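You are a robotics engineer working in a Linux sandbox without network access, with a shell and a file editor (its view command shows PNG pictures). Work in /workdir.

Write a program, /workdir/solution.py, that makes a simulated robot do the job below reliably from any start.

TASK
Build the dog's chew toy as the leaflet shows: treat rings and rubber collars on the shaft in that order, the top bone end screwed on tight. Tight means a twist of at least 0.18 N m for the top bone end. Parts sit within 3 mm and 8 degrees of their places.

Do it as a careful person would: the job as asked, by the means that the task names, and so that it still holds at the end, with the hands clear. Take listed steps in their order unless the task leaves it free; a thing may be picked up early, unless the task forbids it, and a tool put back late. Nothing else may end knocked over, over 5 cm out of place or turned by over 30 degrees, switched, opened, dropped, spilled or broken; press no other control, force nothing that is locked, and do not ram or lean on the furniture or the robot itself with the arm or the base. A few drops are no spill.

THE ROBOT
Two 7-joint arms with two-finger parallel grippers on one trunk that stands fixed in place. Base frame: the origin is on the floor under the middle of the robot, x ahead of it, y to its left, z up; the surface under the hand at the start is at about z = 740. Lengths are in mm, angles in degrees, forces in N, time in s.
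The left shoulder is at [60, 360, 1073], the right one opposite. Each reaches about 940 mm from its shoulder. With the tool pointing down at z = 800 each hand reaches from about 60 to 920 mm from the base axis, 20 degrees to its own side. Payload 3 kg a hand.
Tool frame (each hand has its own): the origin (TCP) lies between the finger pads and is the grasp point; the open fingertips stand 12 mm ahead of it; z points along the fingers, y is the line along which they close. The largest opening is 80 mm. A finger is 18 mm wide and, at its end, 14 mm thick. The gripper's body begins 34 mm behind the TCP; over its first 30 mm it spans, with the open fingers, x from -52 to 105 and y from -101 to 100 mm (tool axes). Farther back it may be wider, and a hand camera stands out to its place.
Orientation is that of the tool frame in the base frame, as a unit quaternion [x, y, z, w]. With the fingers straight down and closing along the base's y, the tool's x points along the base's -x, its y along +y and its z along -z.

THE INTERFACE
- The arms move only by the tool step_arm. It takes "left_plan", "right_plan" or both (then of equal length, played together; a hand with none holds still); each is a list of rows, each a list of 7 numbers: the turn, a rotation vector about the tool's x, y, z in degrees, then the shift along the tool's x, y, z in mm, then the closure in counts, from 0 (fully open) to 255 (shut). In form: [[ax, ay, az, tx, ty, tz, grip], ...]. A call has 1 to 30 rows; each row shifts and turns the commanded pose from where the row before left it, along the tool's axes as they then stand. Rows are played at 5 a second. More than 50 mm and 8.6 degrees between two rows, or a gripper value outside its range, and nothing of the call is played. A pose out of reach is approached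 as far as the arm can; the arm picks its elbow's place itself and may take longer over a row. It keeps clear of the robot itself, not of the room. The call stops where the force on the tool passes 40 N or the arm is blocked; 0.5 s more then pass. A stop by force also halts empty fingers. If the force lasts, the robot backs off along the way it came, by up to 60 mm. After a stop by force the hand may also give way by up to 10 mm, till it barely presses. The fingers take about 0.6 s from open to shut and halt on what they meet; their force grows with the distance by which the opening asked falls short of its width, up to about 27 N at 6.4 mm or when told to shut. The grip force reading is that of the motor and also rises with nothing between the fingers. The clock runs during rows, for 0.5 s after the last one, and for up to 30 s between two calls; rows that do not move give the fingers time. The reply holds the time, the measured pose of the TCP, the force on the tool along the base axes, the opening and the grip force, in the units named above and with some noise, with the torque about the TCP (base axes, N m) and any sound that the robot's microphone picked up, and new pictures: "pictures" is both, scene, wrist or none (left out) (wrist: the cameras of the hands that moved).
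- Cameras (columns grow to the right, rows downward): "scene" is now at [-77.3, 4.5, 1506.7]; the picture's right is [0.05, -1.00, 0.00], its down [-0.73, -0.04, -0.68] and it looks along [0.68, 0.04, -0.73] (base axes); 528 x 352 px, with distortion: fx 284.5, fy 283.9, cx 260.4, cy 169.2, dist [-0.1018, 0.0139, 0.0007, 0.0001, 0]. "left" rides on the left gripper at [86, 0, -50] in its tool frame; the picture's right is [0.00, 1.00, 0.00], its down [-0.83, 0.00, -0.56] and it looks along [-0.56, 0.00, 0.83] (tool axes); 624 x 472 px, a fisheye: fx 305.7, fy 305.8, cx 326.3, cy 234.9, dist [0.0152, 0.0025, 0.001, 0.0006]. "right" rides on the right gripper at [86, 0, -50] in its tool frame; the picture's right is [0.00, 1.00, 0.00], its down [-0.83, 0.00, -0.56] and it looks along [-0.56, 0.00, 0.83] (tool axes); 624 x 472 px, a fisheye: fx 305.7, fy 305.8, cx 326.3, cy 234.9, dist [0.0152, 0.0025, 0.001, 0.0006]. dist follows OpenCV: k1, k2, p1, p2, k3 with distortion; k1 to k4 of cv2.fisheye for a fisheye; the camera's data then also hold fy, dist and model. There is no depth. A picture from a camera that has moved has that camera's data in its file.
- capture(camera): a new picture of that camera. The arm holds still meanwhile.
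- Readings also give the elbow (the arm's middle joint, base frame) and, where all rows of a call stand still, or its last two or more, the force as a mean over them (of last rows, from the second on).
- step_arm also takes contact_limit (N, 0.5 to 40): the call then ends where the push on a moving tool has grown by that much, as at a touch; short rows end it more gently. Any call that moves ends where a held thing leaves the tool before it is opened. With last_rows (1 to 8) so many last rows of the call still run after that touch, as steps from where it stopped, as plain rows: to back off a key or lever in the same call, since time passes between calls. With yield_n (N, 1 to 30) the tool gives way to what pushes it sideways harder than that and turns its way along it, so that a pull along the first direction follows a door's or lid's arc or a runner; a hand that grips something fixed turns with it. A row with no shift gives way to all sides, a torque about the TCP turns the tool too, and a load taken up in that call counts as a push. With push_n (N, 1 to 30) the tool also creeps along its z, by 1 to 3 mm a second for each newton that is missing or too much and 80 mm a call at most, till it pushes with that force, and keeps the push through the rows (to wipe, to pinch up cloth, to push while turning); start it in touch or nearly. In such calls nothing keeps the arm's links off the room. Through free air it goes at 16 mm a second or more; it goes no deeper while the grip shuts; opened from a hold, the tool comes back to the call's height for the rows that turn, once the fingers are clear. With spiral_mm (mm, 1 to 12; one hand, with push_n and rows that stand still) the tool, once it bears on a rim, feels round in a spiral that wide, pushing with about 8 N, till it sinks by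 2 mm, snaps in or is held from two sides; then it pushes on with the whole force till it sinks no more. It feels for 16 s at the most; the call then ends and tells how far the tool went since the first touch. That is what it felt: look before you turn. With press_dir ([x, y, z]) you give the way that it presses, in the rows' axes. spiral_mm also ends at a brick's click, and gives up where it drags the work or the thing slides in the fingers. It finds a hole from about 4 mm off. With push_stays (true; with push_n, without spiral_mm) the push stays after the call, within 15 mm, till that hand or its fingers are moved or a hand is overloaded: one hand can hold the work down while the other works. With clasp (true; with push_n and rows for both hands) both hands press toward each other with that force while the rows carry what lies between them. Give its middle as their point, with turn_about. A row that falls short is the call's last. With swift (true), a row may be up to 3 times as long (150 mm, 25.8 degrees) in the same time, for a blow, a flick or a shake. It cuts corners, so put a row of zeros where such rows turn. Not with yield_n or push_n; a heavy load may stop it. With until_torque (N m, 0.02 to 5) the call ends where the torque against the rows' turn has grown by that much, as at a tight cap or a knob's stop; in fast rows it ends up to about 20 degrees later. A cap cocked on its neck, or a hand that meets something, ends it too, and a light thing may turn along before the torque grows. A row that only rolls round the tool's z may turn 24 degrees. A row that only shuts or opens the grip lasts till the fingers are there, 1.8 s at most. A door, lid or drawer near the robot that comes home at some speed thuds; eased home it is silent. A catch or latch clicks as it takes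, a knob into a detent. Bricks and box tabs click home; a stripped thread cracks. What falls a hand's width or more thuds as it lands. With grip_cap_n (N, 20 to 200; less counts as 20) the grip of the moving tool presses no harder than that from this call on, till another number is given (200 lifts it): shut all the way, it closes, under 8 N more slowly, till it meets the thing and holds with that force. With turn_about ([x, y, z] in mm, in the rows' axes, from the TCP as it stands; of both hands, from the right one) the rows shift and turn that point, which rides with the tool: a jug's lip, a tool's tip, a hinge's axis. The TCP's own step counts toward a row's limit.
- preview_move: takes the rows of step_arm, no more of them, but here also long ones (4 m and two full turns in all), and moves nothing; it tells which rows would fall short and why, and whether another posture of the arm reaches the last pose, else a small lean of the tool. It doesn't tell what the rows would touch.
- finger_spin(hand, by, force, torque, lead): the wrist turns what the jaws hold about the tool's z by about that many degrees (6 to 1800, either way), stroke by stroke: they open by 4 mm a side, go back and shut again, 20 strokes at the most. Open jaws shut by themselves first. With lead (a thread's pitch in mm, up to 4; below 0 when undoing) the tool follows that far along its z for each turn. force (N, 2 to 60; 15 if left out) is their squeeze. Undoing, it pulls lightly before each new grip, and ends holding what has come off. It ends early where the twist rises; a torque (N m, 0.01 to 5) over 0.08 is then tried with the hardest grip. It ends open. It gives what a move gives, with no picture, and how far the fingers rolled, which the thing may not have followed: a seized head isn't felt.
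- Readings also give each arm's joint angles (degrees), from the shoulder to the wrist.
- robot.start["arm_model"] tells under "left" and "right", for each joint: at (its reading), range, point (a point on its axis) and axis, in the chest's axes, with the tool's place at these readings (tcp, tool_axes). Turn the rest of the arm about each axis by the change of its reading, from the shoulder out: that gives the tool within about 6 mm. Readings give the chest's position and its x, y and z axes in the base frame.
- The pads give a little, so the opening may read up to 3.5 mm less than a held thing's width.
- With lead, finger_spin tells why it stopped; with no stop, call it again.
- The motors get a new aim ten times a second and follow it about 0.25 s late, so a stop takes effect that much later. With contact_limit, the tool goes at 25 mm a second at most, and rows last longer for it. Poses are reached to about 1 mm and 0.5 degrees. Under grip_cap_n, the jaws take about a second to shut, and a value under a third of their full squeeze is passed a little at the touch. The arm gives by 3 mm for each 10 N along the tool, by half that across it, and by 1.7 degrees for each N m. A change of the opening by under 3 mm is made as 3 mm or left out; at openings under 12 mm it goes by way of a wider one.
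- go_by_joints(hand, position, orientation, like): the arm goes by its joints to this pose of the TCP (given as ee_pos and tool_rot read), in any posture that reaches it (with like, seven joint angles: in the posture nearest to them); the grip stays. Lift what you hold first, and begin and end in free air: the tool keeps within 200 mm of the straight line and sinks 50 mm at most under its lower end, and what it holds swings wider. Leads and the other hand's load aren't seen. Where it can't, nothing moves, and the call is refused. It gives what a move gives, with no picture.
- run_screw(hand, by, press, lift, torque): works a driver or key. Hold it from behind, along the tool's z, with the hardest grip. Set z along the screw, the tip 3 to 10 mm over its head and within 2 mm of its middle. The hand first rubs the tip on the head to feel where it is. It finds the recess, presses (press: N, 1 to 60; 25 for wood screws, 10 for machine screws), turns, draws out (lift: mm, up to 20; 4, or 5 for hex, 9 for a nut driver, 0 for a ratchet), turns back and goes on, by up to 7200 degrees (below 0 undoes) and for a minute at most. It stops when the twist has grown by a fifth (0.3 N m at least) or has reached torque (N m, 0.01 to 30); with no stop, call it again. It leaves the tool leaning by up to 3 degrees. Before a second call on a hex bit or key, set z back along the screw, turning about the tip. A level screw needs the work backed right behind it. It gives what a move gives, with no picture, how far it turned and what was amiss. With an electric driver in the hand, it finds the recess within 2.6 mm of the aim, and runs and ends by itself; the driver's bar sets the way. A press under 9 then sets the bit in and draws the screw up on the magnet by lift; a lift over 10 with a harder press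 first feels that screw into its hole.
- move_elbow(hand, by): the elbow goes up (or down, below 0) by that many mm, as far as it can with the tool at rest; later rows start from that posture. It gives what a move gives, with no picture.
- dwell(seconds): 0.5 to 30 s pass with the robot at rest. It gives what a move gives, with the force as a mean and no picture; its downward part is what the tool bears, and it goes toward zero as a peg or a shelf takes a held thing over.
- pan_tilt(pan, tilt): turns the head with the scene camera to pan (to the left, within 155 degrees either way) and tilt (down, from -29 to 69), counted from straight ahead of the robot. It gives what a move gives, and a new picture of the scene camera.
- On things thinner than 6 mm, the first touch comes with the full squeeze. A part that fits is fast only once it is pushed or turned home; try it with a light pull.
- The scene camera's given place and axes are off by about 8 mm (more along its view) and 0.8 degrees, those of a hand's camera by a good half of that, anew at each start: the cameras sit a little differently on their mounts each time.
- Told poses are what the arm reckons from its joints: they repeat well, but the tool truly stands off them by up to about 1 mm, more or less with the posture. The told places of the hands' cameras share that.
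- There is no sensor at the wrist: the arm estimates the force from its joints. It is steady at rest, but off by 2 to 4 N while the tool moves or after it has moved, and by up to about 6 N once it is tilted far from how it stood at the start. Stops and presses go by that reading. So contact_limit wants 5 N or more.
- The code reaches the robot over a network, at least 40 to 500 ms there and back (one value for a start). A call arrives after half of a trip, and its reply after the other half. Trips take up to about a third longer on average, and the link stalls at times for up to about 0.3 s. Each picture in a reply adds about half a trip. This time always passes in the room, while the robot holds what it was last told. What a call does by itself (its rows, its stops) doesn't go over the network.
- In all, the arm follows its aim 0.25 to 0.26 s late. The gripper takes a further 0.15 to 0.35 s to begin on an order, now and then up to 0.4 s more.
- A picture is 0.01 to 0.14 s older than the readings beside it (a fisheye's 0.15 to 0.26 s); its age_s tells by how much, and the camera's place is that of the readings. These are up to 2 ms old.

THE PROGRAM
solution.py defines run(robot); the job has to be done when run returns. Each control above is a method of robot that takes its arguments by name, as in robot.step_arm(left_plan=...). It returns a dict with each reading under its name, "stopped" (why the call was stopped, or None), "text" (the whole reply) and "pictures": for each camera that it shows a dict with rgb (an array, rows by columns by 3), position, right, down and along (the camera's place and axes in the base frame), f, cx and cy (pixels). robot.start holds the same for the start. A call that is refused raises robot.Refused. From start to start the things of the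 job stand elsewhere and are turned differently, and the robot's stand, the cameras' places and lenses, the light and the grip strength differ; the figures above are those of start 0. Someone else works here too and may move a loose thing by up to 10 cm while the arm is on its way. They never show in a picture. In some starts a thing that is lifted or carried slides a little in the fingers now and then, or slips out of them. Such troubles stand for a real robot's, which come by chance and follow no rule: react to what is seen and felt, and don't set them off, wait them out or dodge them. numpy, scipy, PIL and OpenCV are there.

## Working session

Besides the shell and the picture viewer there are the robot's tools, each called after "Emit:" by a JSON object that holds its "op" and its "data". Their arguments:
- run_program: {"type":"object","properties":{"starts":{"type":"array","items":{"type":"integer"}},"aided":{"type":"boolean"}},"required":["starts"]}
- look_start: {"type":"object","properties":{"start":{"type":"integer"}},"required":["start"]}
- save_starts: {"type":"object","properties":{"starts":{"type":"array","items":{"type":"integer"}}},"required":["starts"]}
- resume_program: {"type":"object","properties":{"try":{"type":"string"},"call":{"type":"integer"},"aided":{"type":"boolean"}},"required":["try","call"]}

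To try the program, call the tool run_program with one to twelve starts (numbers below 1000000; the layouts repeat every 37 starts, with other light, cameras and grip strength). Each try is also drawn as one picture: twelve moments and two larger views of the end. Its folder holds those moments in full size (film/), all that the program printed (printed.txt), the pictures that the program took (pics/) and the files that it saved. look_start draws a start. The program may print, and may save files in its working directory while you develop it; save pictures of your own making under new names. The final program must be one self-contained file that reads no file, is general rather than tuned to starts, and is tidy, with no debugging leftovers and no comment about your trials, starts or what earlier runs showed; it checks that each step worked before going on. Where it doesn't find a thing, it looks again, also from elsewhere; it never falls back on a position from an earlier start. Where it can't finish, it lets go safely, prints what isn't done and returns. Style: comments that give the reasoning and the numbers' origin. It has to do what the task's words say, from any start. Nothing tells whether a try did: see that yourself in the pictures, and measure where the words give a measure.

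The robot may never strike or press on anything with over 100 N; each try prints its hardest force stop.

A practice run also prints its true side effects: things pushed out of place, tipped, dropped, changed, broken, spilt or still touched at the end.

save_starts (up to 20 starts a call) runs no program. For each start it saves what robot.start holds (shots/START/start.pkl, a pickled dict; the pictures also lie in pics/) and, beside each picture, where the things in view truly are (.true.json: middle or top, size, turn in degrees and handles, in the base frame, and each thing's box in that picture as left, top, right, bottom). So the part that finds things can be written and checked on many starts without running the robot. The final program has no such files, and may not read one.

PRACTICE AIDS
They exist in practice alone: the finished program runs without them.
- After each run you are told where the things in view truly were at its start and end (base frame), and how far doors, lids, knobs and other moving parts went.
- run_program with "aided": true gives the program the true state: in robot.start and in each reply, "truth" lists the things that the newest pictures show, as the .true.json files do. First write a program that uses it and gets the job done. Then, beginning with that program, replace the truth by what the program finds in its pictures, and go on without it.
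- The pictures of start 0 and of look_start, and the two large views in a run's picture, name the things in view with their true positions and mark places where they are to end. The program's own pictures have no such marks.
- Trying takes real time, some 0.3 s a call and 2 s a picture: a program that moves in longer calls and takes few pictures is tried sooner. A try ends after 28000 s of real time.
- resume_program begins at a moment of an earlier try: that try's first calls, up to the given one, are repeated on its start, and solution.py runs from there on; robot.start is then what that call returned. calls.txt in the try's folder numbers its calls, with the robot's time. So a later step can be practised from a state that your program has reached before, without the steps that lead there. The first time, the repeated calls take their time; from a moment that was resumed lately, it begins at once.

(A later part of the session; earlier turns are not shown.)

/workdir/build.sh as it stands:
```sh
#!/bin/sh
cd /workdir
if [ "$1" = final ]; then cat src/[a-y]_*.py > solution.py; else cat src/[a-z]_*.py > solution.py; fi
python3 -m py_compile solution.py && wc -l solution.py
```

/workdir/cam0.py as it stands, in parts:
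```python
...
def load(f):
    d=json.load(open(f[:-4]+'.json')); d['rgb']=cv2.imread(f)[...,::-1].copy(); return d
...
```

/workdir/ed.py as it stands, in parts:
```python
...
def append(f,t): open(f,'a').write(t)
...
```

```bash
cd /workdir && ./build.sh final && awk 'length>110' solution.py | wc -l; grep -n "DEV\|_log\|pickle\|open(" solution.py; ls shots | wc -l; ls shots | head -50 | tr '\n' ' '; ls shots/0 shots/0/pics; python3 -c "
import json,glob
f=sorted(glob.glob('shots/0/pics/*scene*.true.json'))[0]
print(json.dumps(json.load(open(f)))[:2500])"
```

```text
1812 solution.py
0
117
0 1 10 100 101 102 103 104 105 106 107 108 109 11 110 111 112 113 114 115 116 117 118 119 12 120 121 122 123 124 125 126 127 128 129 13 130 131 132 133 134 135 136 137 138 139 14 140 141 142 shots/0:
pics
start.pkl

shots/0/pics:
000_left.json
000_left.png
000_left.true.json
000_right.json
000_right.png
000_right.true.json
000_scene.json
000_scene.png
000_scene.true.json
{"time_s": 0.0, "things": [{"name": "bone shaft", "centre": [635.0, 45.0, 819.0], "size": [92.0, 40.0, 134.0], "yaw": -91.0, "tilt": 0, "foot_top_z": [752.0, 886.0], "box": [251, 135, 276, 166]}, {"name": "rawhide ring", "centre": [734.0, -166.0, 756.0], "size": [50.0, 50.0, 9.0], "yaw": -116.0, "tilt": 0, "foot_top_z": [752.0, 761.0], "box": [312, 141, 326, 151]}, {"name": "blue rubber collar", "centre": [546.0, 86.0, 759.0], "size": [42.0, 42.0, 15.0], "yaw": -93.0, "tilt": 0, "foot_top_z": [752.0, 767.0], "box": [244, 174, 256, 185]}, {"name": "sweet potato ring", "centre": [729.0, 211.0, 756.0], "size": [50.0, 50.0, 9.0], "yaw": 5.0, "tilt": 0, "foot_top_z": [752.0, 761.0], "box": [216, 138, 229, 148]}, {"name": "green rubber collar", "centre": [558.0, -237.0, 759.0], "size": [42.0, 42.0, 15.0], "yaw": -133.0,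 "tilt": 0, "foot_top_z": [752.0, 767.0], "box": [337, 176, 349, 186]}, {"name": "sweet potato ring", "centre": [548.0, -33.0, 756.0], "size": [50.0, 50.0, 9.0], "yaw": 124.0, "tilt": 0, "foot_top_z": [752.0, 761.0], "box": [277, 175, 291, 187]}, {"name": "purple rubber collar", "centre": [586.0, 190.0, 759.0], "size": [42.0, 42.0, 15.0], "yaw": 94.0, "tilt": 0, "foot_top_z": [752.0, 767.0], "box": [216, 164, 228, 175]}, {"name": "rawhide ring", "centre": [642.0, -149.0, 756.0], "size": [50.0, 50.0, 9.0], "yaw": 96.0, "tilt": 0, "foot_top_z": [752.0, 761.0], "box": [309, 158, 323, 169]}, {"name": "red rubber collar", "centre": [721.0, -64.0, 759.0], "size": [42.0, 42.0, 15.0], "yaw": 99.0, "tilt": 0, "foot_top_z": [752.0, 767.0], "box": [287, 142, 298, 151]}, {"name": "top bone end", "centre": [808.0, -65.0, 765.0], "size": [92.0, 40.0, 26.0], "yaw": -112.0, "tilt": 0, "foot_top_z": [752.0, 778.0], "box": [282, 124, 304, 139]}, {"name": "chew toy parts board", "centre": [685.0, 44.0, 746.0], "size": [640.0, 320.0, 12.0], "yaw": -91.0, "tilt": 0, "foot_top_z": [740.0, 752.0], "box": [171, 124, 354, 194]}]}
```

```bash
cd /workdir && cat > a_.py <<'E'
import cv2, numpy as np, json, glob, os
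ims=[]
ks=sorted(int(k) for k in os.listdir('shots'))
print(ks)
for k in ks[:40]:
    im=cv2.imread(f'shots/{k}/pics/000_scene.png')
    t=json.load(open(f'shots/{k}/pics/000_scene.true.json'))
    b=[x for x in t['things'] if 'board' in x['name']][0]['box']
    cx=(b[0]+b[2])//2
    y0=max(0,b[1]-75)
    c=im[y0:y0+80,cx-60:cx+60]
    c=cv2.resize(c,(300,200),interpolation=cv2.INTER_CUBIC)
    cv2.putText(c,str(k),(2,14),0,0.5,(0,0,255),1)
    ims.append(c)
rows=[np.hstack(ims[i:i+5]) for i in range(0,40,5)]
cv2.imwrite('v/leaflets_check.png',np.vstack(rows))
E
python3 a_.py
```

```text
[0, 1, 2, 3, 4, 5, 6, 7, 8, 9, 10, 11, 12, 13, 14, 15, 16, 17, 18, 19, 20, 21, 22, 23, 24, 25, 26, 27, 28, 29, 30, 31, 32, 33, 34, 35, 36, 100, 101, 102, 103, 104, 105, 106, 107, 108, 109, 110, 111, 112, 113, 114, 115, 116, 117, 118, 119, 120, 121, 122, 123, 124, 125, 126, 127, 128, 129, 130, 131, 132, 133, 134, 135, 136, 137, 138, 139, 140, 141, 142, 143, 144, 145, 146, 147, 148, 149, 150, 151, 152, 153, 154, 155, 156, 157, 158, 159, 160, 161, 162, 163, 164, 165, 166, 167, 168, 169, 170, 171, 172, 173, 174, 175, 176, 177, 178, 179]Traceback (most recent call last):
  File "/workdir/a_.py", line 8, in <module>
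    b=[x for x in t['things'] if 'board' in x['name']][0]['box']
      ~~~~~~~~~~~~~~~~~~~~~~~~~~~~~~~~~~~~~~~~~~~~~~~~^^^
IndexError: list index out of range
```

View /workdir/v/leaflets_check.png

```text
The path /workdir/v/leaflets_check.png does not exist. Please provide a valid path.
```

```bash
cd /workdir && cat > a_.py <<'E'
import cv2, numpy as np, json, glob, os
ims=[]
for k in range(37):
    im=cv2.imread(f'shots/{k}/pics/000_scene.png')
    t=json.load(open(f'shots/{k}/pics/000_scene.true.json'))
    B=np.array([x['box'] for x in t['things']])
    cx=int((B[:,0].min()+B[:,2].max())//2)
    y0=max(0,int(B[:,1].min())-70)
    c=im[y0:y0+80,max(0,cx-80):max(0,cx-80)+160]
    c=cv2.resize(c,(360,180),interpolation=cv2.INTER_CUBIC)
    cv2.putText(c,str(k),(2,14),0,0.5,(0,0,255),1)
    ims.append(c)
ims+=[0*ims[0]]*3
rows=[np.hstack(ims[i:i+5]) for i in range(0,40,5)]
cv2.imwrite('v/leaflets_check.png',np.vstack(rows))
E
python3 a_.py
```

```text
(no output)
```

View /workdir/v/leaflets_check.png

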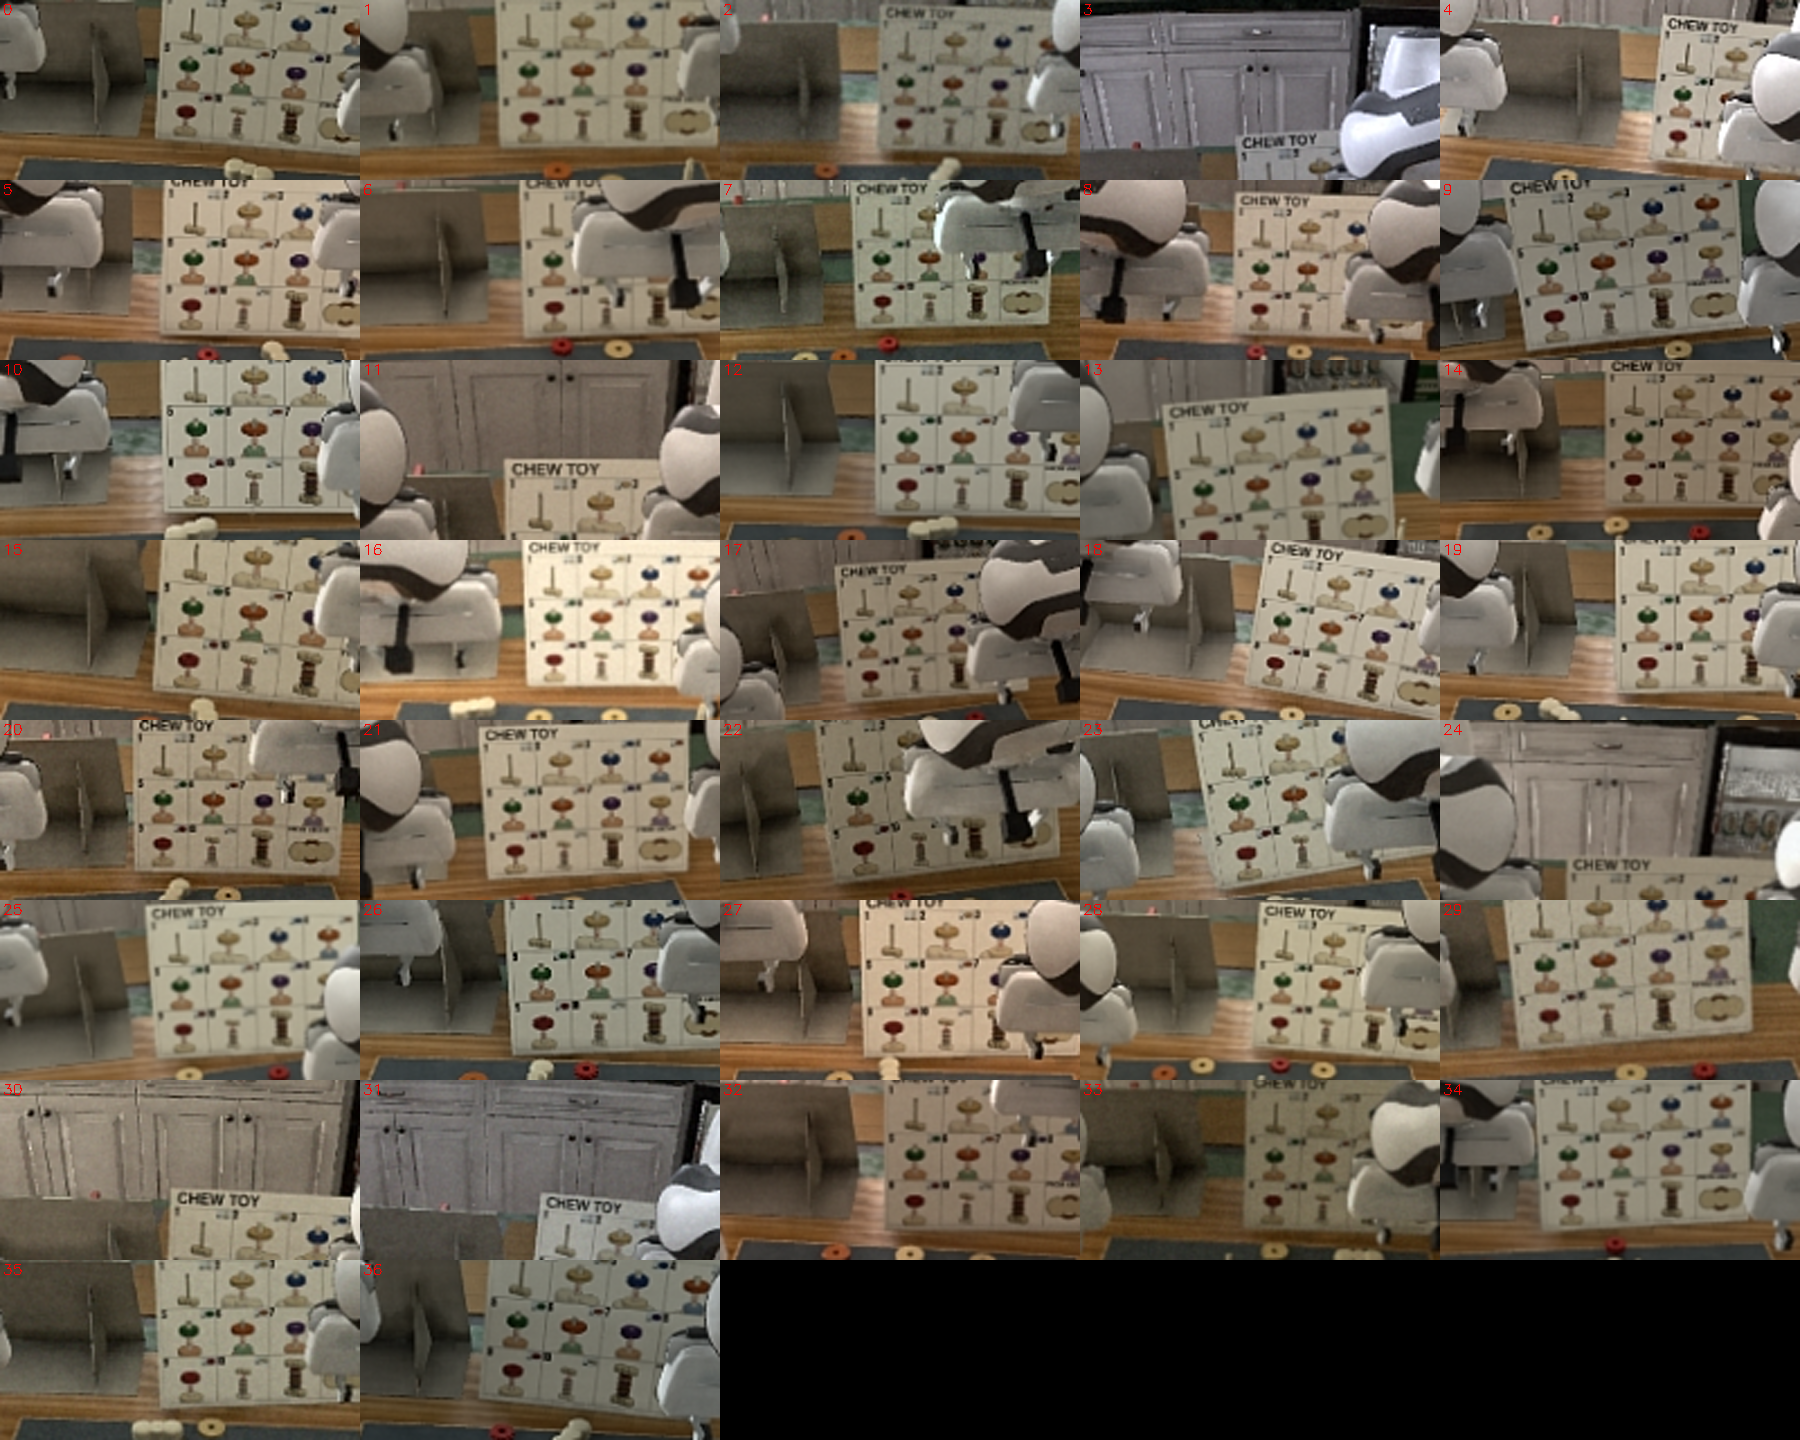

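Emit:
{"op": "run_program", "data": {"starts": [542,543,544,545,546,547,548,549,550,551,552,553], "aided": false}}

```text
start 542: the program ran to its end; ended at 1014 s after 560 calls; force stops 0; side effects: none; picture: runs/041_start542/film.png
truly, at the start (base frame, mm): bone shaft middle [631.0, -26.0, 819.0], turned -90.0 degrees; rawhide ring middle [766.0, -191.0, 756.0], turned -152.0 degrees; blue rubber collar middle [584.0, 81.0, 759.0], turned -26.0 degrees; sweet potato ring middle [704.0, 64.0, 756.0], turned 147.0 degrees; green rubber collar middle [602.0, -185.0, 759.0], turned -5.0 degrees; sweet potato ring middle [517.0, -142.0, 755.0], turned -136.0 degrees; purple rubber collar middle [568.0, 234.0, 759.0], turned 167.0 degrees; rawhide ring middle [789.0, 187.0, 756.0], turned 23.0 degrees; red rubber collar middle [804.0, 78.0, 759.0], turned -179.0 degrees; top bone end middle [795.0, -76.0, 765.0], turned 45.0 degrees; chew toy parts board middle [681.0, -26.0, 746.0], turned -90.0 degrees
truly, at the end (base frame, mm): bone shaft middle [631.0, -25.0, 819.0], turned 95.0 degrees; rawhide ring middle [631.0, -25.0, 782.0], turned 42.0 degrees; blue rubber collar middle [632.0, -24.0, 794.0], turned 176.0 degrees; sweet potato ring middle [632.0, -24.0, 806.0], turned -21.0 degrees; green rubber collar middle [631.0, -25.0, 818.0], turned -171.0 degrees; sweet potato ring middle [631.0, -24.0, 830.0], turned 67.0 degrees; purple rubber collar middle [632.0, -24.0, 842.0], turned -13.0 degrees; rawhide ring middle [632.0, -24.0, 854.0], turned -129.0 degrees; red rubber collar middle [631.0, -24.0, 866.0], turned 6.0 degrees; top bone end middle [631.0, -25.0, 887.0], turned -79.0 degrees
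the rawhide ring is on the shaft
the blue collar is on the shaft
the sweet potato ring is on the shaft
the green collar is no longer between the fingers
the green collar is on the shaft
the sweet potato ring is on the shaft
the purple collar is no longer between the fingers
the purple collar is no longer between the fingers
the purple collar is on the shaft
the rawhide ring is no longer between the fingers
the rawhide ring is on the shaft
the red collar is on the shaft
the top has gone 21 degrees past snug, under 0.67 N m
done: the chew toy is built and its top is tight

start 543: the program ran to its end; ended at 905 s after 510 calls; force stops 0; side effects: none; picture: runs/041_start543/film.png
truly, at the start (base frame, mm): bone shaft middle [685.0, -18.0, 819.0], turned -87.0 degrees; rawhide ring middle [878.0, -57.0, 756.0], turned -88.0 degrees; blue rubber collar middle [568.0, -7.0, 757.0], turned 51.0 degrees; sweet potato ring middle [766.0, -38.0, 756.0], turned 107.0 degrees; green rubber collar middle [667.0, -287.0, 759.0], turned 94.0 degrees; sweet potato ring middle [652.0, 104.0, 756.0], turned -22.0 degrees; purple rubber collar middle [602.0, -86.0, 759.0], turned 24.0 degrees; rawhide ring middle [764.0, 86.0, 756.0], turned -6.0 degrees; red rubber collar middle [852.0, -230.0, 759.0], turned 37.0 degrees; top bone end middle [843.0, 129.0, 765.0], turned -91.0 degrees; chew toy parts board middle [735.0, -16.0, 746.0], turned -87.0 degrees
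truly, at the end (base frame, mm): bone shaft middle [685.0, -18.0, 819.0], turned 83.0 degrees; rawhide ring middle [685.0, -18.0, 854.0], turned 75.0 degrees; blue rubber collar middle [685.0, -17.0, 794.0], turned -8.0 degrees; sweet potato ring middle [685.0, -18.0, 806.0], turned -86.0 degrees; green rubber collar middle [685.0, -18.0, 818.0], turned -90.0 degrees; sweet potato ring middle [685.0, -18.0, 830.0], turned 152.0 degrees; purple rubber collar middle [685.0, -18.0, 842.0], turned 176.0 degrees; rawhide ring middle [685.0, -18.0, 782.0], turned 169.0 degrees; red rubber collar middle [685.0, -18.0, 866.0], turned -151.0 degrees; top bone end middle [685.0, -18.0, 887.0], turned 87.0 degrees
truly, parts that move: brown carton back top flap turns from 90 (shut) to 0 (open) degrees: 0 at the start, 0 to 0 on the way, 0 at the end; brown carton right top flap turns from 90 (shut) to 0 (open) degrees: -0 at the start, -0 to -0 on the way, -0 at the end
the rawhide ring is on the shaft
the blue collar is on the shaft
the sweet potato ring is on the shaft
the green collar is on the shaft
the sweet potato ring is on the shaft
the purple collar is on the shaft
the rawhide ring is on the shaft
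the red collar is on the shaft
the top has gone 13 degrees past snug, under 0.66 N m
done: the chew toy is built and its top is tight

start 544: the program ran to its end; ended at 824 s after 497 calls; force stops 0; side effects: none; picture: runs/041_start544/film.png
truly, at the start (base frame, mm): bone shaft middle [689.0, 81.0, 819.0], turned -91.0 degrees; rawhide ring middle [766.0, -70.0, 756.0], turned -161.0 degrees; blue rubber collar middle [583.0, -66.0, 759.0], turned 162.0 degrees; sweet potato ring middle [824.0, 210.0, 756.0], turned -26.0 degrees; green rubber collar middle [634.0, 191.0, 759.0], turned 165.0 degrees; sweet potato ring middle [586.0, 116.0, 756.0], turned -57.0 degrees; purple rubber collar middle [592.0, 12.0, 759.0], turned 11.0 degrees; rawhide ring middle [700.0, 304.0, 756.0], turned 90.0 degrees; red rubber collar middle [857.0, 18.0, 759.0], turned -52.0 degrees; top bone end middle [825.0, 99.0, 765.0], turned -12.0 degrees; chew toy parts board middle [739.0, 80.0, 746.0], turned -91.0 degrees
truly, at the end (base frame, mm): bone shaft middle [691.0, 83.0, 819.0], turned 72.0 degrees; rawhide ring middle [690.0, 82.0, 782.0], turned -4.0 degrees; blue rubber collar middle [691.0, 83.0, 794.0], turned -50.0 degrees; sweet potato ring middle [691.0, 83.0, 830.0], turned 128.0 degrees; green rubber collar middle [690.0, 83.0, 818.0], turned -25.0 degrees; sweet potato ring middle [691.0, 83.0, 806.0], turned 111.0 degrees; purple rubber collar middle [690.0, 83.0, 842.0], turned 154.0 degrees; rawhide ring middle [690.0, 82.0, 854.0], turned -120.0 degrees; red rubber collar middle [690.0, 83.0, 866.0], turned 108.0 degrees; top bone end middle [691.0, 83.0, 887.0], turned 69.0 degrees
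the rawhide ring is on the shaft
the blue collar is on the shaft
the sweet potato ring is on the shaft
the green collar is on the shaft
the sweet potato ring is on the shaft
the purple collar is on the shaft
the rawhide ring is on the shaft
the red collar is on the shaft
the top has gone 16 degrees past snug, under 0.74 N m
done: the chew toy is built and its top is tight

start 545: the program ran to its end; ended at 882 s after 491 calls; force stops 0; side effects: none; picture: runs/041_start545/film.png
truly, at the start (base frame, mm): bone shaft middle [635.0, 30.0, 819.0], turned -90.0 degrees; rawhide ring middle [776.0, -173.0, 756.0], turned -179.0 degrees; blue rubber collar middle [520.0, 83.0, 758.0], turned 124.0 degrees; sweet potato ring middle [680.0, 239.0, 756.0], turned 101.0 degrees; green rubber collar middle [517.0, -61.0, 756.0], turned 163.0 degrees; sweet potato ring middle [527.0, -186.0, 756.0], turned 83.0 degrees; purple rubber collar middle [626.0, 127.0, 759.0], turned -163.0 degrees; rawhide ring middle [800.0, 147.0, 756.0], turned 126.0 degrees; red rubber collar middle [694.0, -173.0, 759.0], turned -91.0 degrees; top bone end middle [807.0, 55.0, 765.0], turned 6.0 degrees; chew toy parts board middle [685.0, 30.0, 746.0], turned -90.0 degrees
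truly, at the end (base frame, mm): bone shaft middle [639.0, 31.0, 819.0], turned 66.0 degrees; rawhide ring middle [639.0, 31.0, 854.0], turned -30.0 degrees; blue rubber collar middle [639.0, 32.0, 794.0], turned -96.0 degrees; sweet potato ring middle [639.0, 32.0, 806.0], turned -114.0 degrees; green rubber collar middle [640.0, 31.0, 818.0], turned 153.0 degrees; sweet potato ring middle [639.0, 31.0, 830.0], turned -129.0 degrees; purple rubber collar middle [639.0, 31.0, 842.0], turned 9.0 degrees; rawhide ring middle [639.0, 32.0, 782.0], turned -84.0 degrees; red rubber collar middle [639.0, 31.0, 866.0], turned 54.0 degrees; top bone end middle [639.0, 31.0, 887.0], turned 69.0 degrees
the rawhide ring is on the shaft
the blue collar is on the shaft
the sweet potato ring is on the shaft
the green collar is on the shaft
the sweet potato ring is on the shaft
the purple collar is on the shaft
the rawhide ring is not where it was
the rawhide ring is on the shaft
the red collar is on the shaft
the top has gone 8 degrees past snug, under 0.67 N m
done: the chew toy is built and its top is tight

start 546: the program ran to its end; ended at 789 s after 475 calls; force stops 0; side effects: none; picture: runs/041_start546/film.png
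truly, at the start (base frame, mm): bone shaft middle [635.0, 27.0, 819.0], turned -88.0 degrees; rawhide ring middle [812.0, -96.0, 756.0], turned -153.0 degrees; blue rubber collar middle [589.0, 232.0, 759.0], turned -58.0 degrees; sweet potato ring middle [778.0, 227.0, 756.0], turned 59.0 degrees; green rubber collar middle [525.0, -181.0, 756.0], turned 91.0 degrees; sweet potato ring middle [551.0, -25.0, 756.0], turned -35.0 degrees; purple rubber collar middle [529.0, 126.0, 759.0], turned 23.0 degrees; rawhide ring middle [809.0, 153.0, 756.0], turned -91.0 degrees; red rubber collar middle [818.0, -7.0, 759.0], turned -161.0 degrees; top bone end middle [706.0, -160.0, 765.0], turned 143.0 degrees; chew toy parts board middle [685.0, 29.0, 746.0], turned -88.0 degrees
truly, at the end (base frame, mm): bone shaft middle [634.0, 24.0, 819.0], turned 85.0 degrees; rawhide ring middle [634.0, 24.0, 854.0], turned 15.0 degrees; blue rubber collar middle [634.0, 24.0, 794.0], turned 113.0 degrees; sweet potato ring middle [634.0, 23.0, 830.0], turned -150.0 degrees; green rubber collar middle [634.0, 24.0, 818.0], turned 43.0 degrees; sweet potato ring middle [634.0, 24.0, 806.0], turned 128.0 degrees; purple rubber collar middle [634.0, 24.0, 842.0], turned -155.0 degrees; rawhide ring middle [634.0, 24.0, 782.0], turned 91.0 degrees; red rubber collar middle [634.0, 24.0, 866.0], turned -8.0 degrees; top bone end middle [634.0, 24.0, 887.0], turned 83.0 degrees
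the rawhide ring is on the shaft
the blue collar is on the shaft
the sweet potato ring is on the shaft
the green collar is on the shaft
the sweet potato ring is on the shaft
the purple collar is on the shaft
the rawhide ring is on the shaft
the red collar is on the shaft
the top has gone 16 degrees past snug, under 0.63 N m
done: the chew toy is built and its top is tight

start 547: the program ran to its end; ended at 802 s after 483 calls; force stops 0; side effects: none; picture: runs/041_start547/film.png
truly, at the start (base frame, mm): bone shaft middle [685.0, -103.0, 819.0], turned 125.0 degrees; rawhide ring middle [860.0, -121.0, 756.0], turned -33.0 degrees; blue rubber collar middle [581.0, 163.0, 759.0], turned -110.0 degrees; sweet potato ring middle [746.0, 141.0, 756.0], turned 77.0 degrees; green rubber collar middle [597.0, -58.0, 759.0], turned 79.0 degrees; sweet potato ring middle [632.0, -316.0, 756.0], turned 160.0 degrees; purple rubber collar middle [594.0, 56.0, 759.0], turned 170.0 degrees; rawhide ring middle [836.0, 126.0, 756.0], turned 140.0 degrees; red rubber collar middle [849.0, -242.0, 759.0], turned -178.0 degrees; top bone end middle [702.0, 22.0, 765.0], turned -154.0 degrees; chew toy parts board middle [732.0, -81.0, 746.0], turned -92.0 degrees
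truly, at the end (base frame, mm): bone shaft middle [683.0, -104.0, 819.0], turned 119.0 degrees; rawhide ring middle [683.0, -104.0, 782.0], turned 40.0 degrees; blue rubber collar middle [683.0, -104.0, 794.0], turned -97.0 degrees; sweet potato ring middle [683.0, -104.0, 830.0], turned 104.0 degrees; green rubber collar middle [683.0, -104.0, 818.0], turned 125.0 degrees; sweet potato ring middle [683.0, -104.0, 806.0], turned 176.0 degrees; purple rubber collar middle [683.0, -104.0, 842.0], turned -155.0 degrees; rawhide ring middle [683.0, -104.0, 854.0], turned 165.0 degrees; red rubber collar middle [683.0, -104.0, 866.0], turned -178.0 degrees; top bone end middle [683.0, -104.0, 887.0], turned -53.0 degrees
the rawhide ring is on the shaft
the blue collar is not where it was
the blue collar is on the shaft
the sweet potato ring is on the shaft
the green collar is on the shaft
the sweet potato ring is on the shaft
the purple collar is on the shaft
the rawhide ring is on the shaft
the red collar is on the shaft
the top has gone 10 degrees past snug, under 0.60 N m
done: the chew toy is built and its top is tight

start 548: the program ran to its end; ended at 847 s after 446 calls; force stops 0; side effects: none; picture: runs/041_start548/film.png
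truly, at the start (base frame, mm): bone shaft middle [630.0, 129.0, 819.0], turned -173.0 degrees; rawhide ring middle [667.0, -44.0, 756.0], turned -3.0 degrees; blue rubber collar middle [522.0, 252.0, 757.0], turned 64.0 degrees; sweet potato ring middle [793.0, 292.0, 756.0], turned 133.0 degrees; green rubber collar middle [541.0, -102.0, 759.0], turned -136.0 degrees; sweet potato ring middle [529.0, 59.0, 756.0], turned -64.0 degrees; purple rubber collar middle [536.0, 322.0, 759.0], turned 123.0 degrees; rawhide ring middle [809.0, 3.0, 756.0], turned -39.0 degrees; red rubber collar middle [644.0, 63.0, 759.0], turned -7.0 degrees; top bone end middle [665.0, 259.0, 765.0], turned -163.0 degrees; chew toy parts board middle [684.0, 117.0, 746.0], turned -92.0 degrees
truly, at the end (base frame, mm): bone shaft middle [630.0, 129.0, 819.0], turned -177.0 degrees; rawhide ring middle [629.0, 130.0, 782.0], turned 43.0 degrees; blue rubber collar middle [629.0, 129.0, 794.0], turned 14.0 degrees; sweet potato ring middle [629.0, 129.0, 830.0], turned 74.0 degrees; green rubber collar middle [629.0, 129.0, 818.0], turned -90.0 degrees; sweet potato ring middle [630.0, 129.0, 806.0], turned -28.0 degrees; purple rubber collar middle [629.0, 129.0, 842.0], turned 53.0 degrees; rawhide ring middle [629.0, 129.0, 854.0], turned 43.0 degrees; red rubber collar middle [629.0, 129.0, 866.0], turned -26.0 degrees; top bone end middle [630.0, 129.0, 887.0], turned -170.0 degrees
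the rawhide ring is on the shaft
the blue collar is on the shaft
the sweet potato ring is on the shaft
the green collar is on the shaft
the sweet potato ring is on the shaft
the purple collar is on the shaft
the rawhide ring is on the shaft
the red collar is on the shaft
the top has gone 12 degrees past snug, under 0.60 N m
done: the chew toy is built and its top is tight

start 549: the program ran to its end; ended at 918 s after 428 calls; force stops 0; side effects: none; picture: runs/041_start549/film.png
truly, at the start (base frame, mm): bone shaft middle [635.0, 80.0, 819.0], turned -90.0 degrees; rawhide ring middle [786.0, -102.0, 756.0], turned 151.0 degrees; blue rubber collar middle [622.0, 272.0, 759.0], turned -27.0 degrees; sweet potato ring middle [727.0, 294.0, 756.0], turned -157.0 degrees; green rubber collar middle [570.0, -166.0, 759.0], turned 168.0 degrees; sweet potato ring middle [541.0, -24.0, 756.0], turned 54.0 degrees; purple rubber collar middle [583.0, 371.0, 759.0], turned 139.0 degrees; rawhide ring middle [793.0, 200.0, 756.0], turned -5.0 degrees; red rubber collar middle [808.0, 60.0, 759.0], turned 0.0 degrees; top bone end middle [718.0, -1.0, 765.0], turned -85.0 degrees; chew toy parts board middle [685.0, 80.0, 746.0], turned -90.0 degrees
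truly, at the end (base frame, mm): bone shaft middle [637.0, 81.0, 819.0], turned 86.0 degrees; rawhide ring middle [638.0, 81.0, 854.0], turned -44.0 degrees; blue rubber collar middle [637.0, 80.0, 794.0], turned 142.0 degrees; sweet potato ring middle [637.0, 81.0, 830.0], turned 7.0 degrees; green rubber collar middle [637.0, 80.0, 818.0], turned -24.0 degrees; sweet potato ring middle [637.0, 81.0, 806.0], turned -108.0 degrees; purple rubber collar middle [637.0, 81.0, 842.0], turned -70.0 degrees; rawhide ring middle [637.0, 80.0, 782.0], turned 164.0 degrees; red rubber collar middle [637.0, 81.0, 866.0], turned 168.0 degrees; top bone end middle [637.0, 81.0, 887.0], turned 81.0 degrees
the rawhide ring is on the shaft
the blue collar is on the shaft
the sweet potato ring is on the shaft
the green collar is on the shaft
the sweet potato ring is on the shaft
the purple collar is on the shaft
the rawhide ring is on the shaft
the red collar is on the shaft
the top has gone 19 degrees past snug, under 0.66 N m
done: the chew toy is built and its top is tight

start 550: the program ran to its end; ended at 903 s after 514 calls; force stops 0; side effects: none; picture: runs/041_start550/film.png
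truly, at the start (base frame, mm): bone shaft middle [685.0, 30.0, 819.0], turned -90.0 degrees; rawhide ring middle [848.0, -108.0, 756.0], turned -112.0 degrees; blue rubber collar middle [673.0, 320.0, 759.0], turned -118.0 degrees; sweet potato ring middle [854.0, 159.0, 756.0], turned -161.0 degrees; green rubber collar middle [570.0, -27.0, 758.0], turned 71.0 degrees; sweet potato ring middle [580.0, 52.0, 756.0], turned 79.0 degrees; purple rubber collar middle [568.0, 201.0, 757.0], turned 84.0 degrees; rawhide ring middle [860.0, 24.0, 756.0], turned 113.0 degrees; red rubber collar middle [691.0, -105.0, 759.0], turned 161.0 degrees; top bone end middle [723.0, 171.0, 765.0], turned -109.0 degrees; chew toy parts board middle [735.0, 30.0, 746.0], turned -90.0 degrees
truly, at the end (base frame, mm): bone shaft middle [689.0, 32.0, 819.0], turned 71.0 degrees; rawhide ring middle [689.0, 31.0, 782.0], turned 50.0 degrees; blue rubber collar middle [689.0, 32.0, 794.0], turned 33.0 degrees; sweet potato ring middle [689.0, 32.0, 830.0], turned 4.0 degrees; green rubber collar middle [689.0, 31.0, 818.0], turned -107.0 degrees; sweet potato ring middle [689.0, 32.0, 806.0], turned -105.0 degrees; purple rubber collar middle [689.0, 32.0, 842.0], turned -135.0 degrees; rawhide ring middle [689.0, 32.0, 854.0], turned -79.0 degrees; red rubber collar middle [689.0, 32.0, 866.0], turned -45.0 degrees; top bone end middle [689.0, 32.0, 887.0], turned -108.0 degrees
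the rawhide ring is on the shaft
the blue collar is on the shaft
the sweet potato ring is on the shaft
the green collar is on the shaft
the sweet potato ring is on the shaft
the purple collar is on the shaft
the rawhide ring is on the shaft
the red collar is on the shaft
the top has gone 20 degrees past snug, under 0.63 N m
done: the chew toy is built and its top is tight

start 551: the program ran to its end; ended at 726 s after 419 calls; force stops 0; side effects: none; picture: runs/041_start551/film.png
truly, at the start (base frame, mm): bone shaft middle [687.0, 64.0, 819.0], turned 6.0 degrees; rawhide ring middle [695.0, -178.0, 756.0], turned -3.0 degrees; blue rubber collar middle [584.0, 37.0, 759.0], turned -173.0 degrees; sweet potato ring middle [767.0, 142.0, 756.0], turned 15.0 degrees; green rubber collar middle [678.0, 138.0, 759.0], turned -137.0 degrees; sweet potato ring middle [565.0, -216.0, 755.0], turned -124.0 degrees; purple rubber collar middle [633.0, 213.0, 759.0], turned -18.0 degrees; rawhide ring middle [858.0, -10.0, 756.0], turned 125.0 degrees; red rubber collar middle [768.0, -99.0, 759.0], turned 54.0 degrees; top bone end middle [833.0, -169.0, 765.0], turned 89.0 degrees; chew toy parts board middle [735.0, 7.0, 746.0], turned -92.0 degrees
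truly, at the end (base frame, mm): bone shaft middle [686.0, 65.0, 819.0], turned -178.0 degrees; rawhide ring middle [686.0, 64.0, 854.0], turned -134.0 degrees; blue rubber collar middle [686.0, 65.0, 794.0], turned -24.0 degrees; sweet potato ring middle [686.0, 64.0, 806.0], turned 136.0 degrees; green rubber collar middle [686.0, 64.0, 818.0], turned -85.0 degrees; sweet potato ring middle [686.0, 64.0, 830.0], turned 120.0 degrees; purple rubber collar middle [686.0, 64.0, 842.0], turned 97.0 degrees; rawhide ring middle [686.0, 65.0, 782.0], turned 26.0 degrees; red rubber collar middle [686.0, 64.0, 866.0], turned -77.0 degrees; top bone end middle [686.0, 65.0, 887.0], turned 7.0 degrees
the rawhide ring is on the shaft
the blue collar is on the shaft
the sweet potato ring is on the shaft
the green collar is on the shaft
the sweet potato ring is on the shaft
the purple collar is on the shaft
the rawhide ring is on the shaft
the red collar is on the shaft
the top has gone 14 degrees past snug, under 0.62 N m
done: the chew toy is built and its top is tight

start 552: the program ran to its end; ended at 912 s after 513 calls; force stops 0; side effects: none; picture: runs/041_start552/film.png
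truly, at the start (base frame, mm): bone shaft middle [681.0, -110.0, 819.0], turned 79.0 degrees; rawhide ring middle [779.0, -304.0, 756.0], turned 9.0 degrees; blue rubber collar middle [643.0, 194.0, 759.0], turned 175.0 degrees; sweet potato ring middle [807.0, 143.0, 756.0], turned -93.0 degrees; green rubber collar middle [629.0, -212.0, 759.0], turned 36.0 degrees; sweet potato ring middle [590.0, -66.0, 756.0], turned -171.0 degrees; purple rubber collar middle [565.0, -148.0, 757.0], turned -82.0 degrees; rawhide ring middle [732.0, 108.0, 756.0], turned -103.0 degrees; red rubber collar middle [879.0, -95.0, 759.0], turned 46.0 degrees; top bone end middle [799.0, -63.0, 765.0], turned 103.0 degrees; chew toy parts board middle [728.0, -82.0, 746.0], turned -86.0 degrees
truly, at the end (base frame, mm): bone shaft middle [681.0, -111.0, 819.0], turned -98.0 degrees; rawhide ring middle [681.0, -111.0, 782.0], turned -167.0 degrees; blue rubber collar middle [681.0, -111.0, 794.0], turned -9.0 degrees; sweet potato ring middle [681.0, -111.0, 830.0], turned 79.0 degrees; green rubber collar middle [681.0, -111.0, 818.0], turned -150.0 degrees; sweet potato ring middle [680.0, -111.0, 806.0], turned -8.0 degrees; purple rubber collar middle [681.0, -111.0, 842.0], turned 78.0 degrees; rawhide ring middle [681.0, -111.0, 854.0], turned 69.0 degrees; red rubber collar middle [681.0, -111.0, 866.0], turned -171.0 degrees; top bone end middle [681.0, -111.0, 887.0], turned -93.0 degrees
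the rawhide ring is on the shaft
the blue collar is no longer between the fingers
the blue collar is on the shaft
the sweet potato ring is on the shaft
the green collar is on the shaft
the sweet potato ring is on the shaft
the purple collar is on the shaft
the rawhide ring is on the shaft
the red collar is on the shaft
the top has gone 16 degrees past snug, under 0.65 N m
done: the chew toy is built and its top is tight

start 553: the program ran to its end; ended at 900 s after 455 calls; force stops 0; side effects: none; picture: runs/041_start553/film.png
truly, at the start (base frame, mm): bone shaft middle [638.0, 45.0, 819.0], turned -91.0 degrees; rawhide ring middle [735.0, -154.0, 756.0], turned -145.0 degrees; blue rubber collar middle [596.0, 140.0, 759.0], turned 55.0 degrees; sweet potato ring middle [701.0, 244.0, 756.0], turned -91.0 degrees; green rubber collar middle [548.0, 32.0, 759.0], turned -113.0 degrees; sweet potato ring middle [605.0, -155.0, 756.0], turned -108.0 degrees; purple rubber collar middle [593.0, 293.0, 759.0], turned -36.0 degrees; rawhide ring middle [823.0, 3.0, 756.0], turned 156.0 degrees; red rubber collar middle [725.0, -78.0, 759.0], turned -158.0 degrees; top bone end middle [802.0, 99.0, 765.0], turned -87.0 degrees; chew toy parts board middle [688.0, 44.0, 746.0], turned -91.0 degrees
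truly, at the end (base frame, mm): bone shaft middle [641.0, 46.0, 819.0], turned 70.0 degrees; rawhide ring middle [642.0, 46.0, 854.0], turned -22.0 degrees; blue rubber collar middle [641.0, 45.0, 794.0], turned -145.0 degrees; sweet potato ring middle [642.0, 46.0, 830.0], turned 53.0 degrees; green rubber collar middle [642.0, 46.0, 818.0], turned 53.0 degrees; sweet potato ring middle [642.0, 46.0, 806.0], turned 43.0 degrees; purple rubber collar middle [642.0, 46.0, 842.0], turned 105.0 degrees; rawhide ring middle [642.0, 46.0, 782.0], turned -42.0 degrees; red rubber collar middle [642.0, 46.0, 866.0], turned -16.0 degrees; top bone end middle [641.0, 46.0, 887.0], turned 61.0 degrees
truly, parts that move: brown carton back top flap turns from 90 (shut) to 0 (open) degrees: 0 at the start, 0 to 0 on the way, 0 at the end
the rawhide ring is on the shaft
the blue collar is on the shaft
the sweet potato ring is on the shaft
the green collar is on the shaft
the sweet potato ring is on the shaft
the purple collar is on the shaft
the rawhide ring is on the shaft
the red collar is on the shaft
the top has gone 19 degrees past snug, under 0.71 N m
done: the chew toy is built and its top is tight
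```

View /workdir/runs/041_start542/film.png

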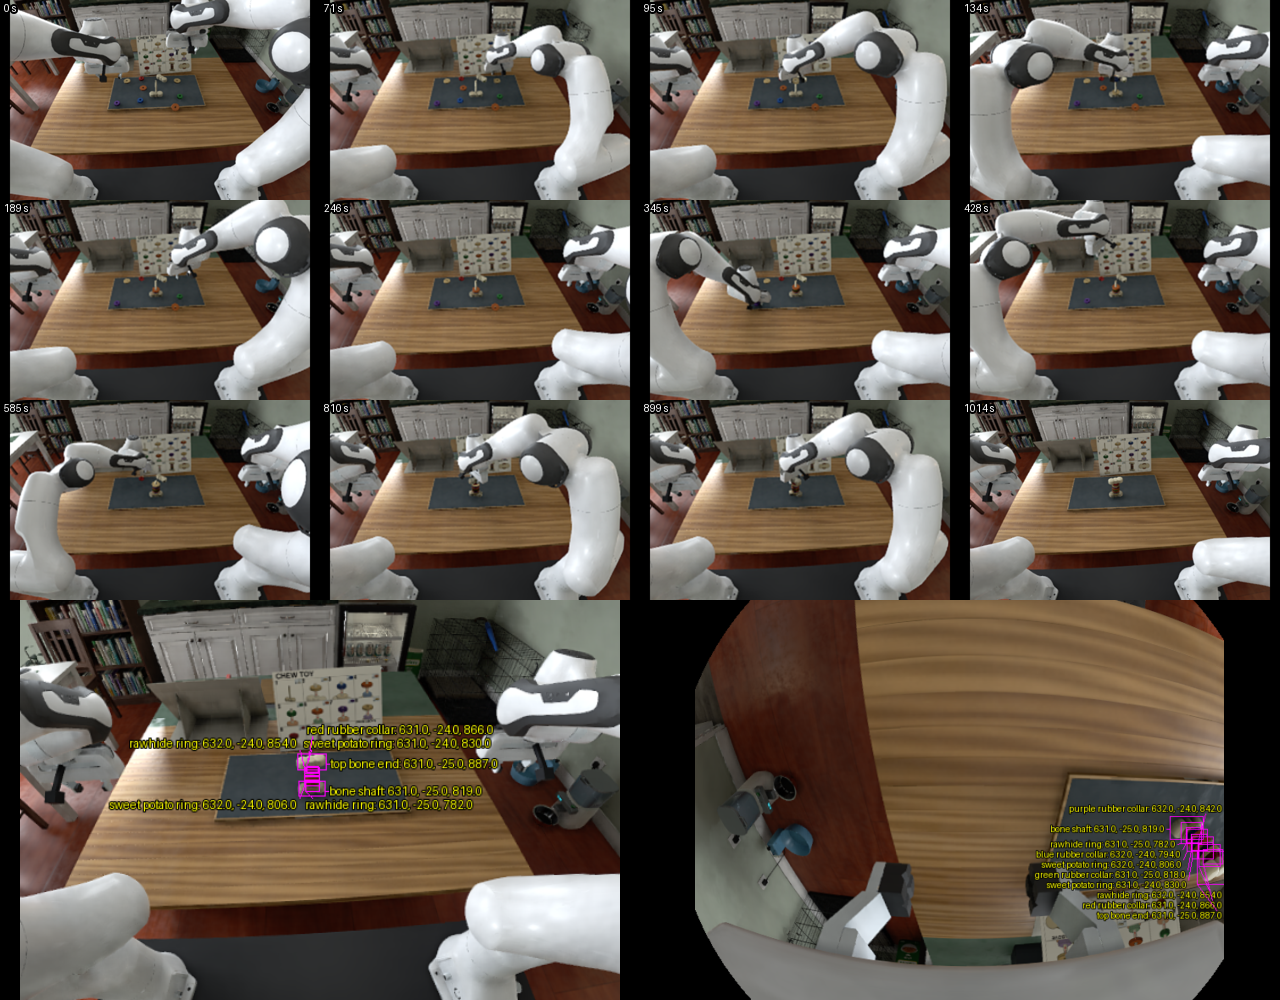

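View /workdir/runs/041_start545/film.png

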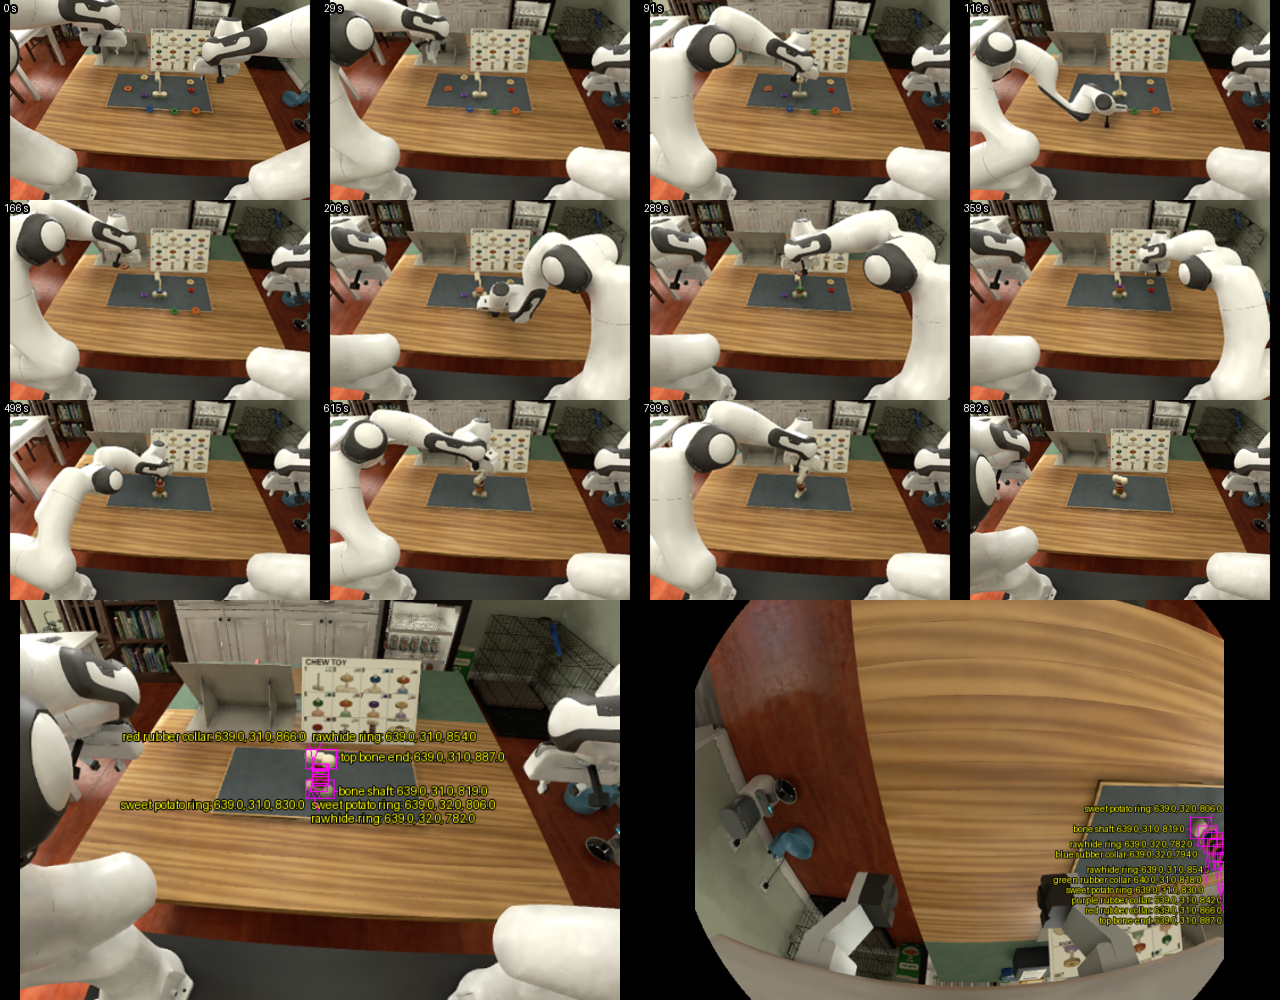

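```bash
cd /workdir; grep -l -i "crack" runs/039*/log.txt runs/040*/log.txt; for d in runs/041_*; do cmp -s $d/solution.py solution.py && echo -n "same " || echo -n "DIFF "; done; echo; grep -n -i "trial\|earlier\|debug\|start [0-9]\|truth\|todo" solution.py; python3 -m pyflakes solution.py 2>&1 | head
```

```text
same same same same same same same same same same same same 
python3.13: No module named pyflakes
```

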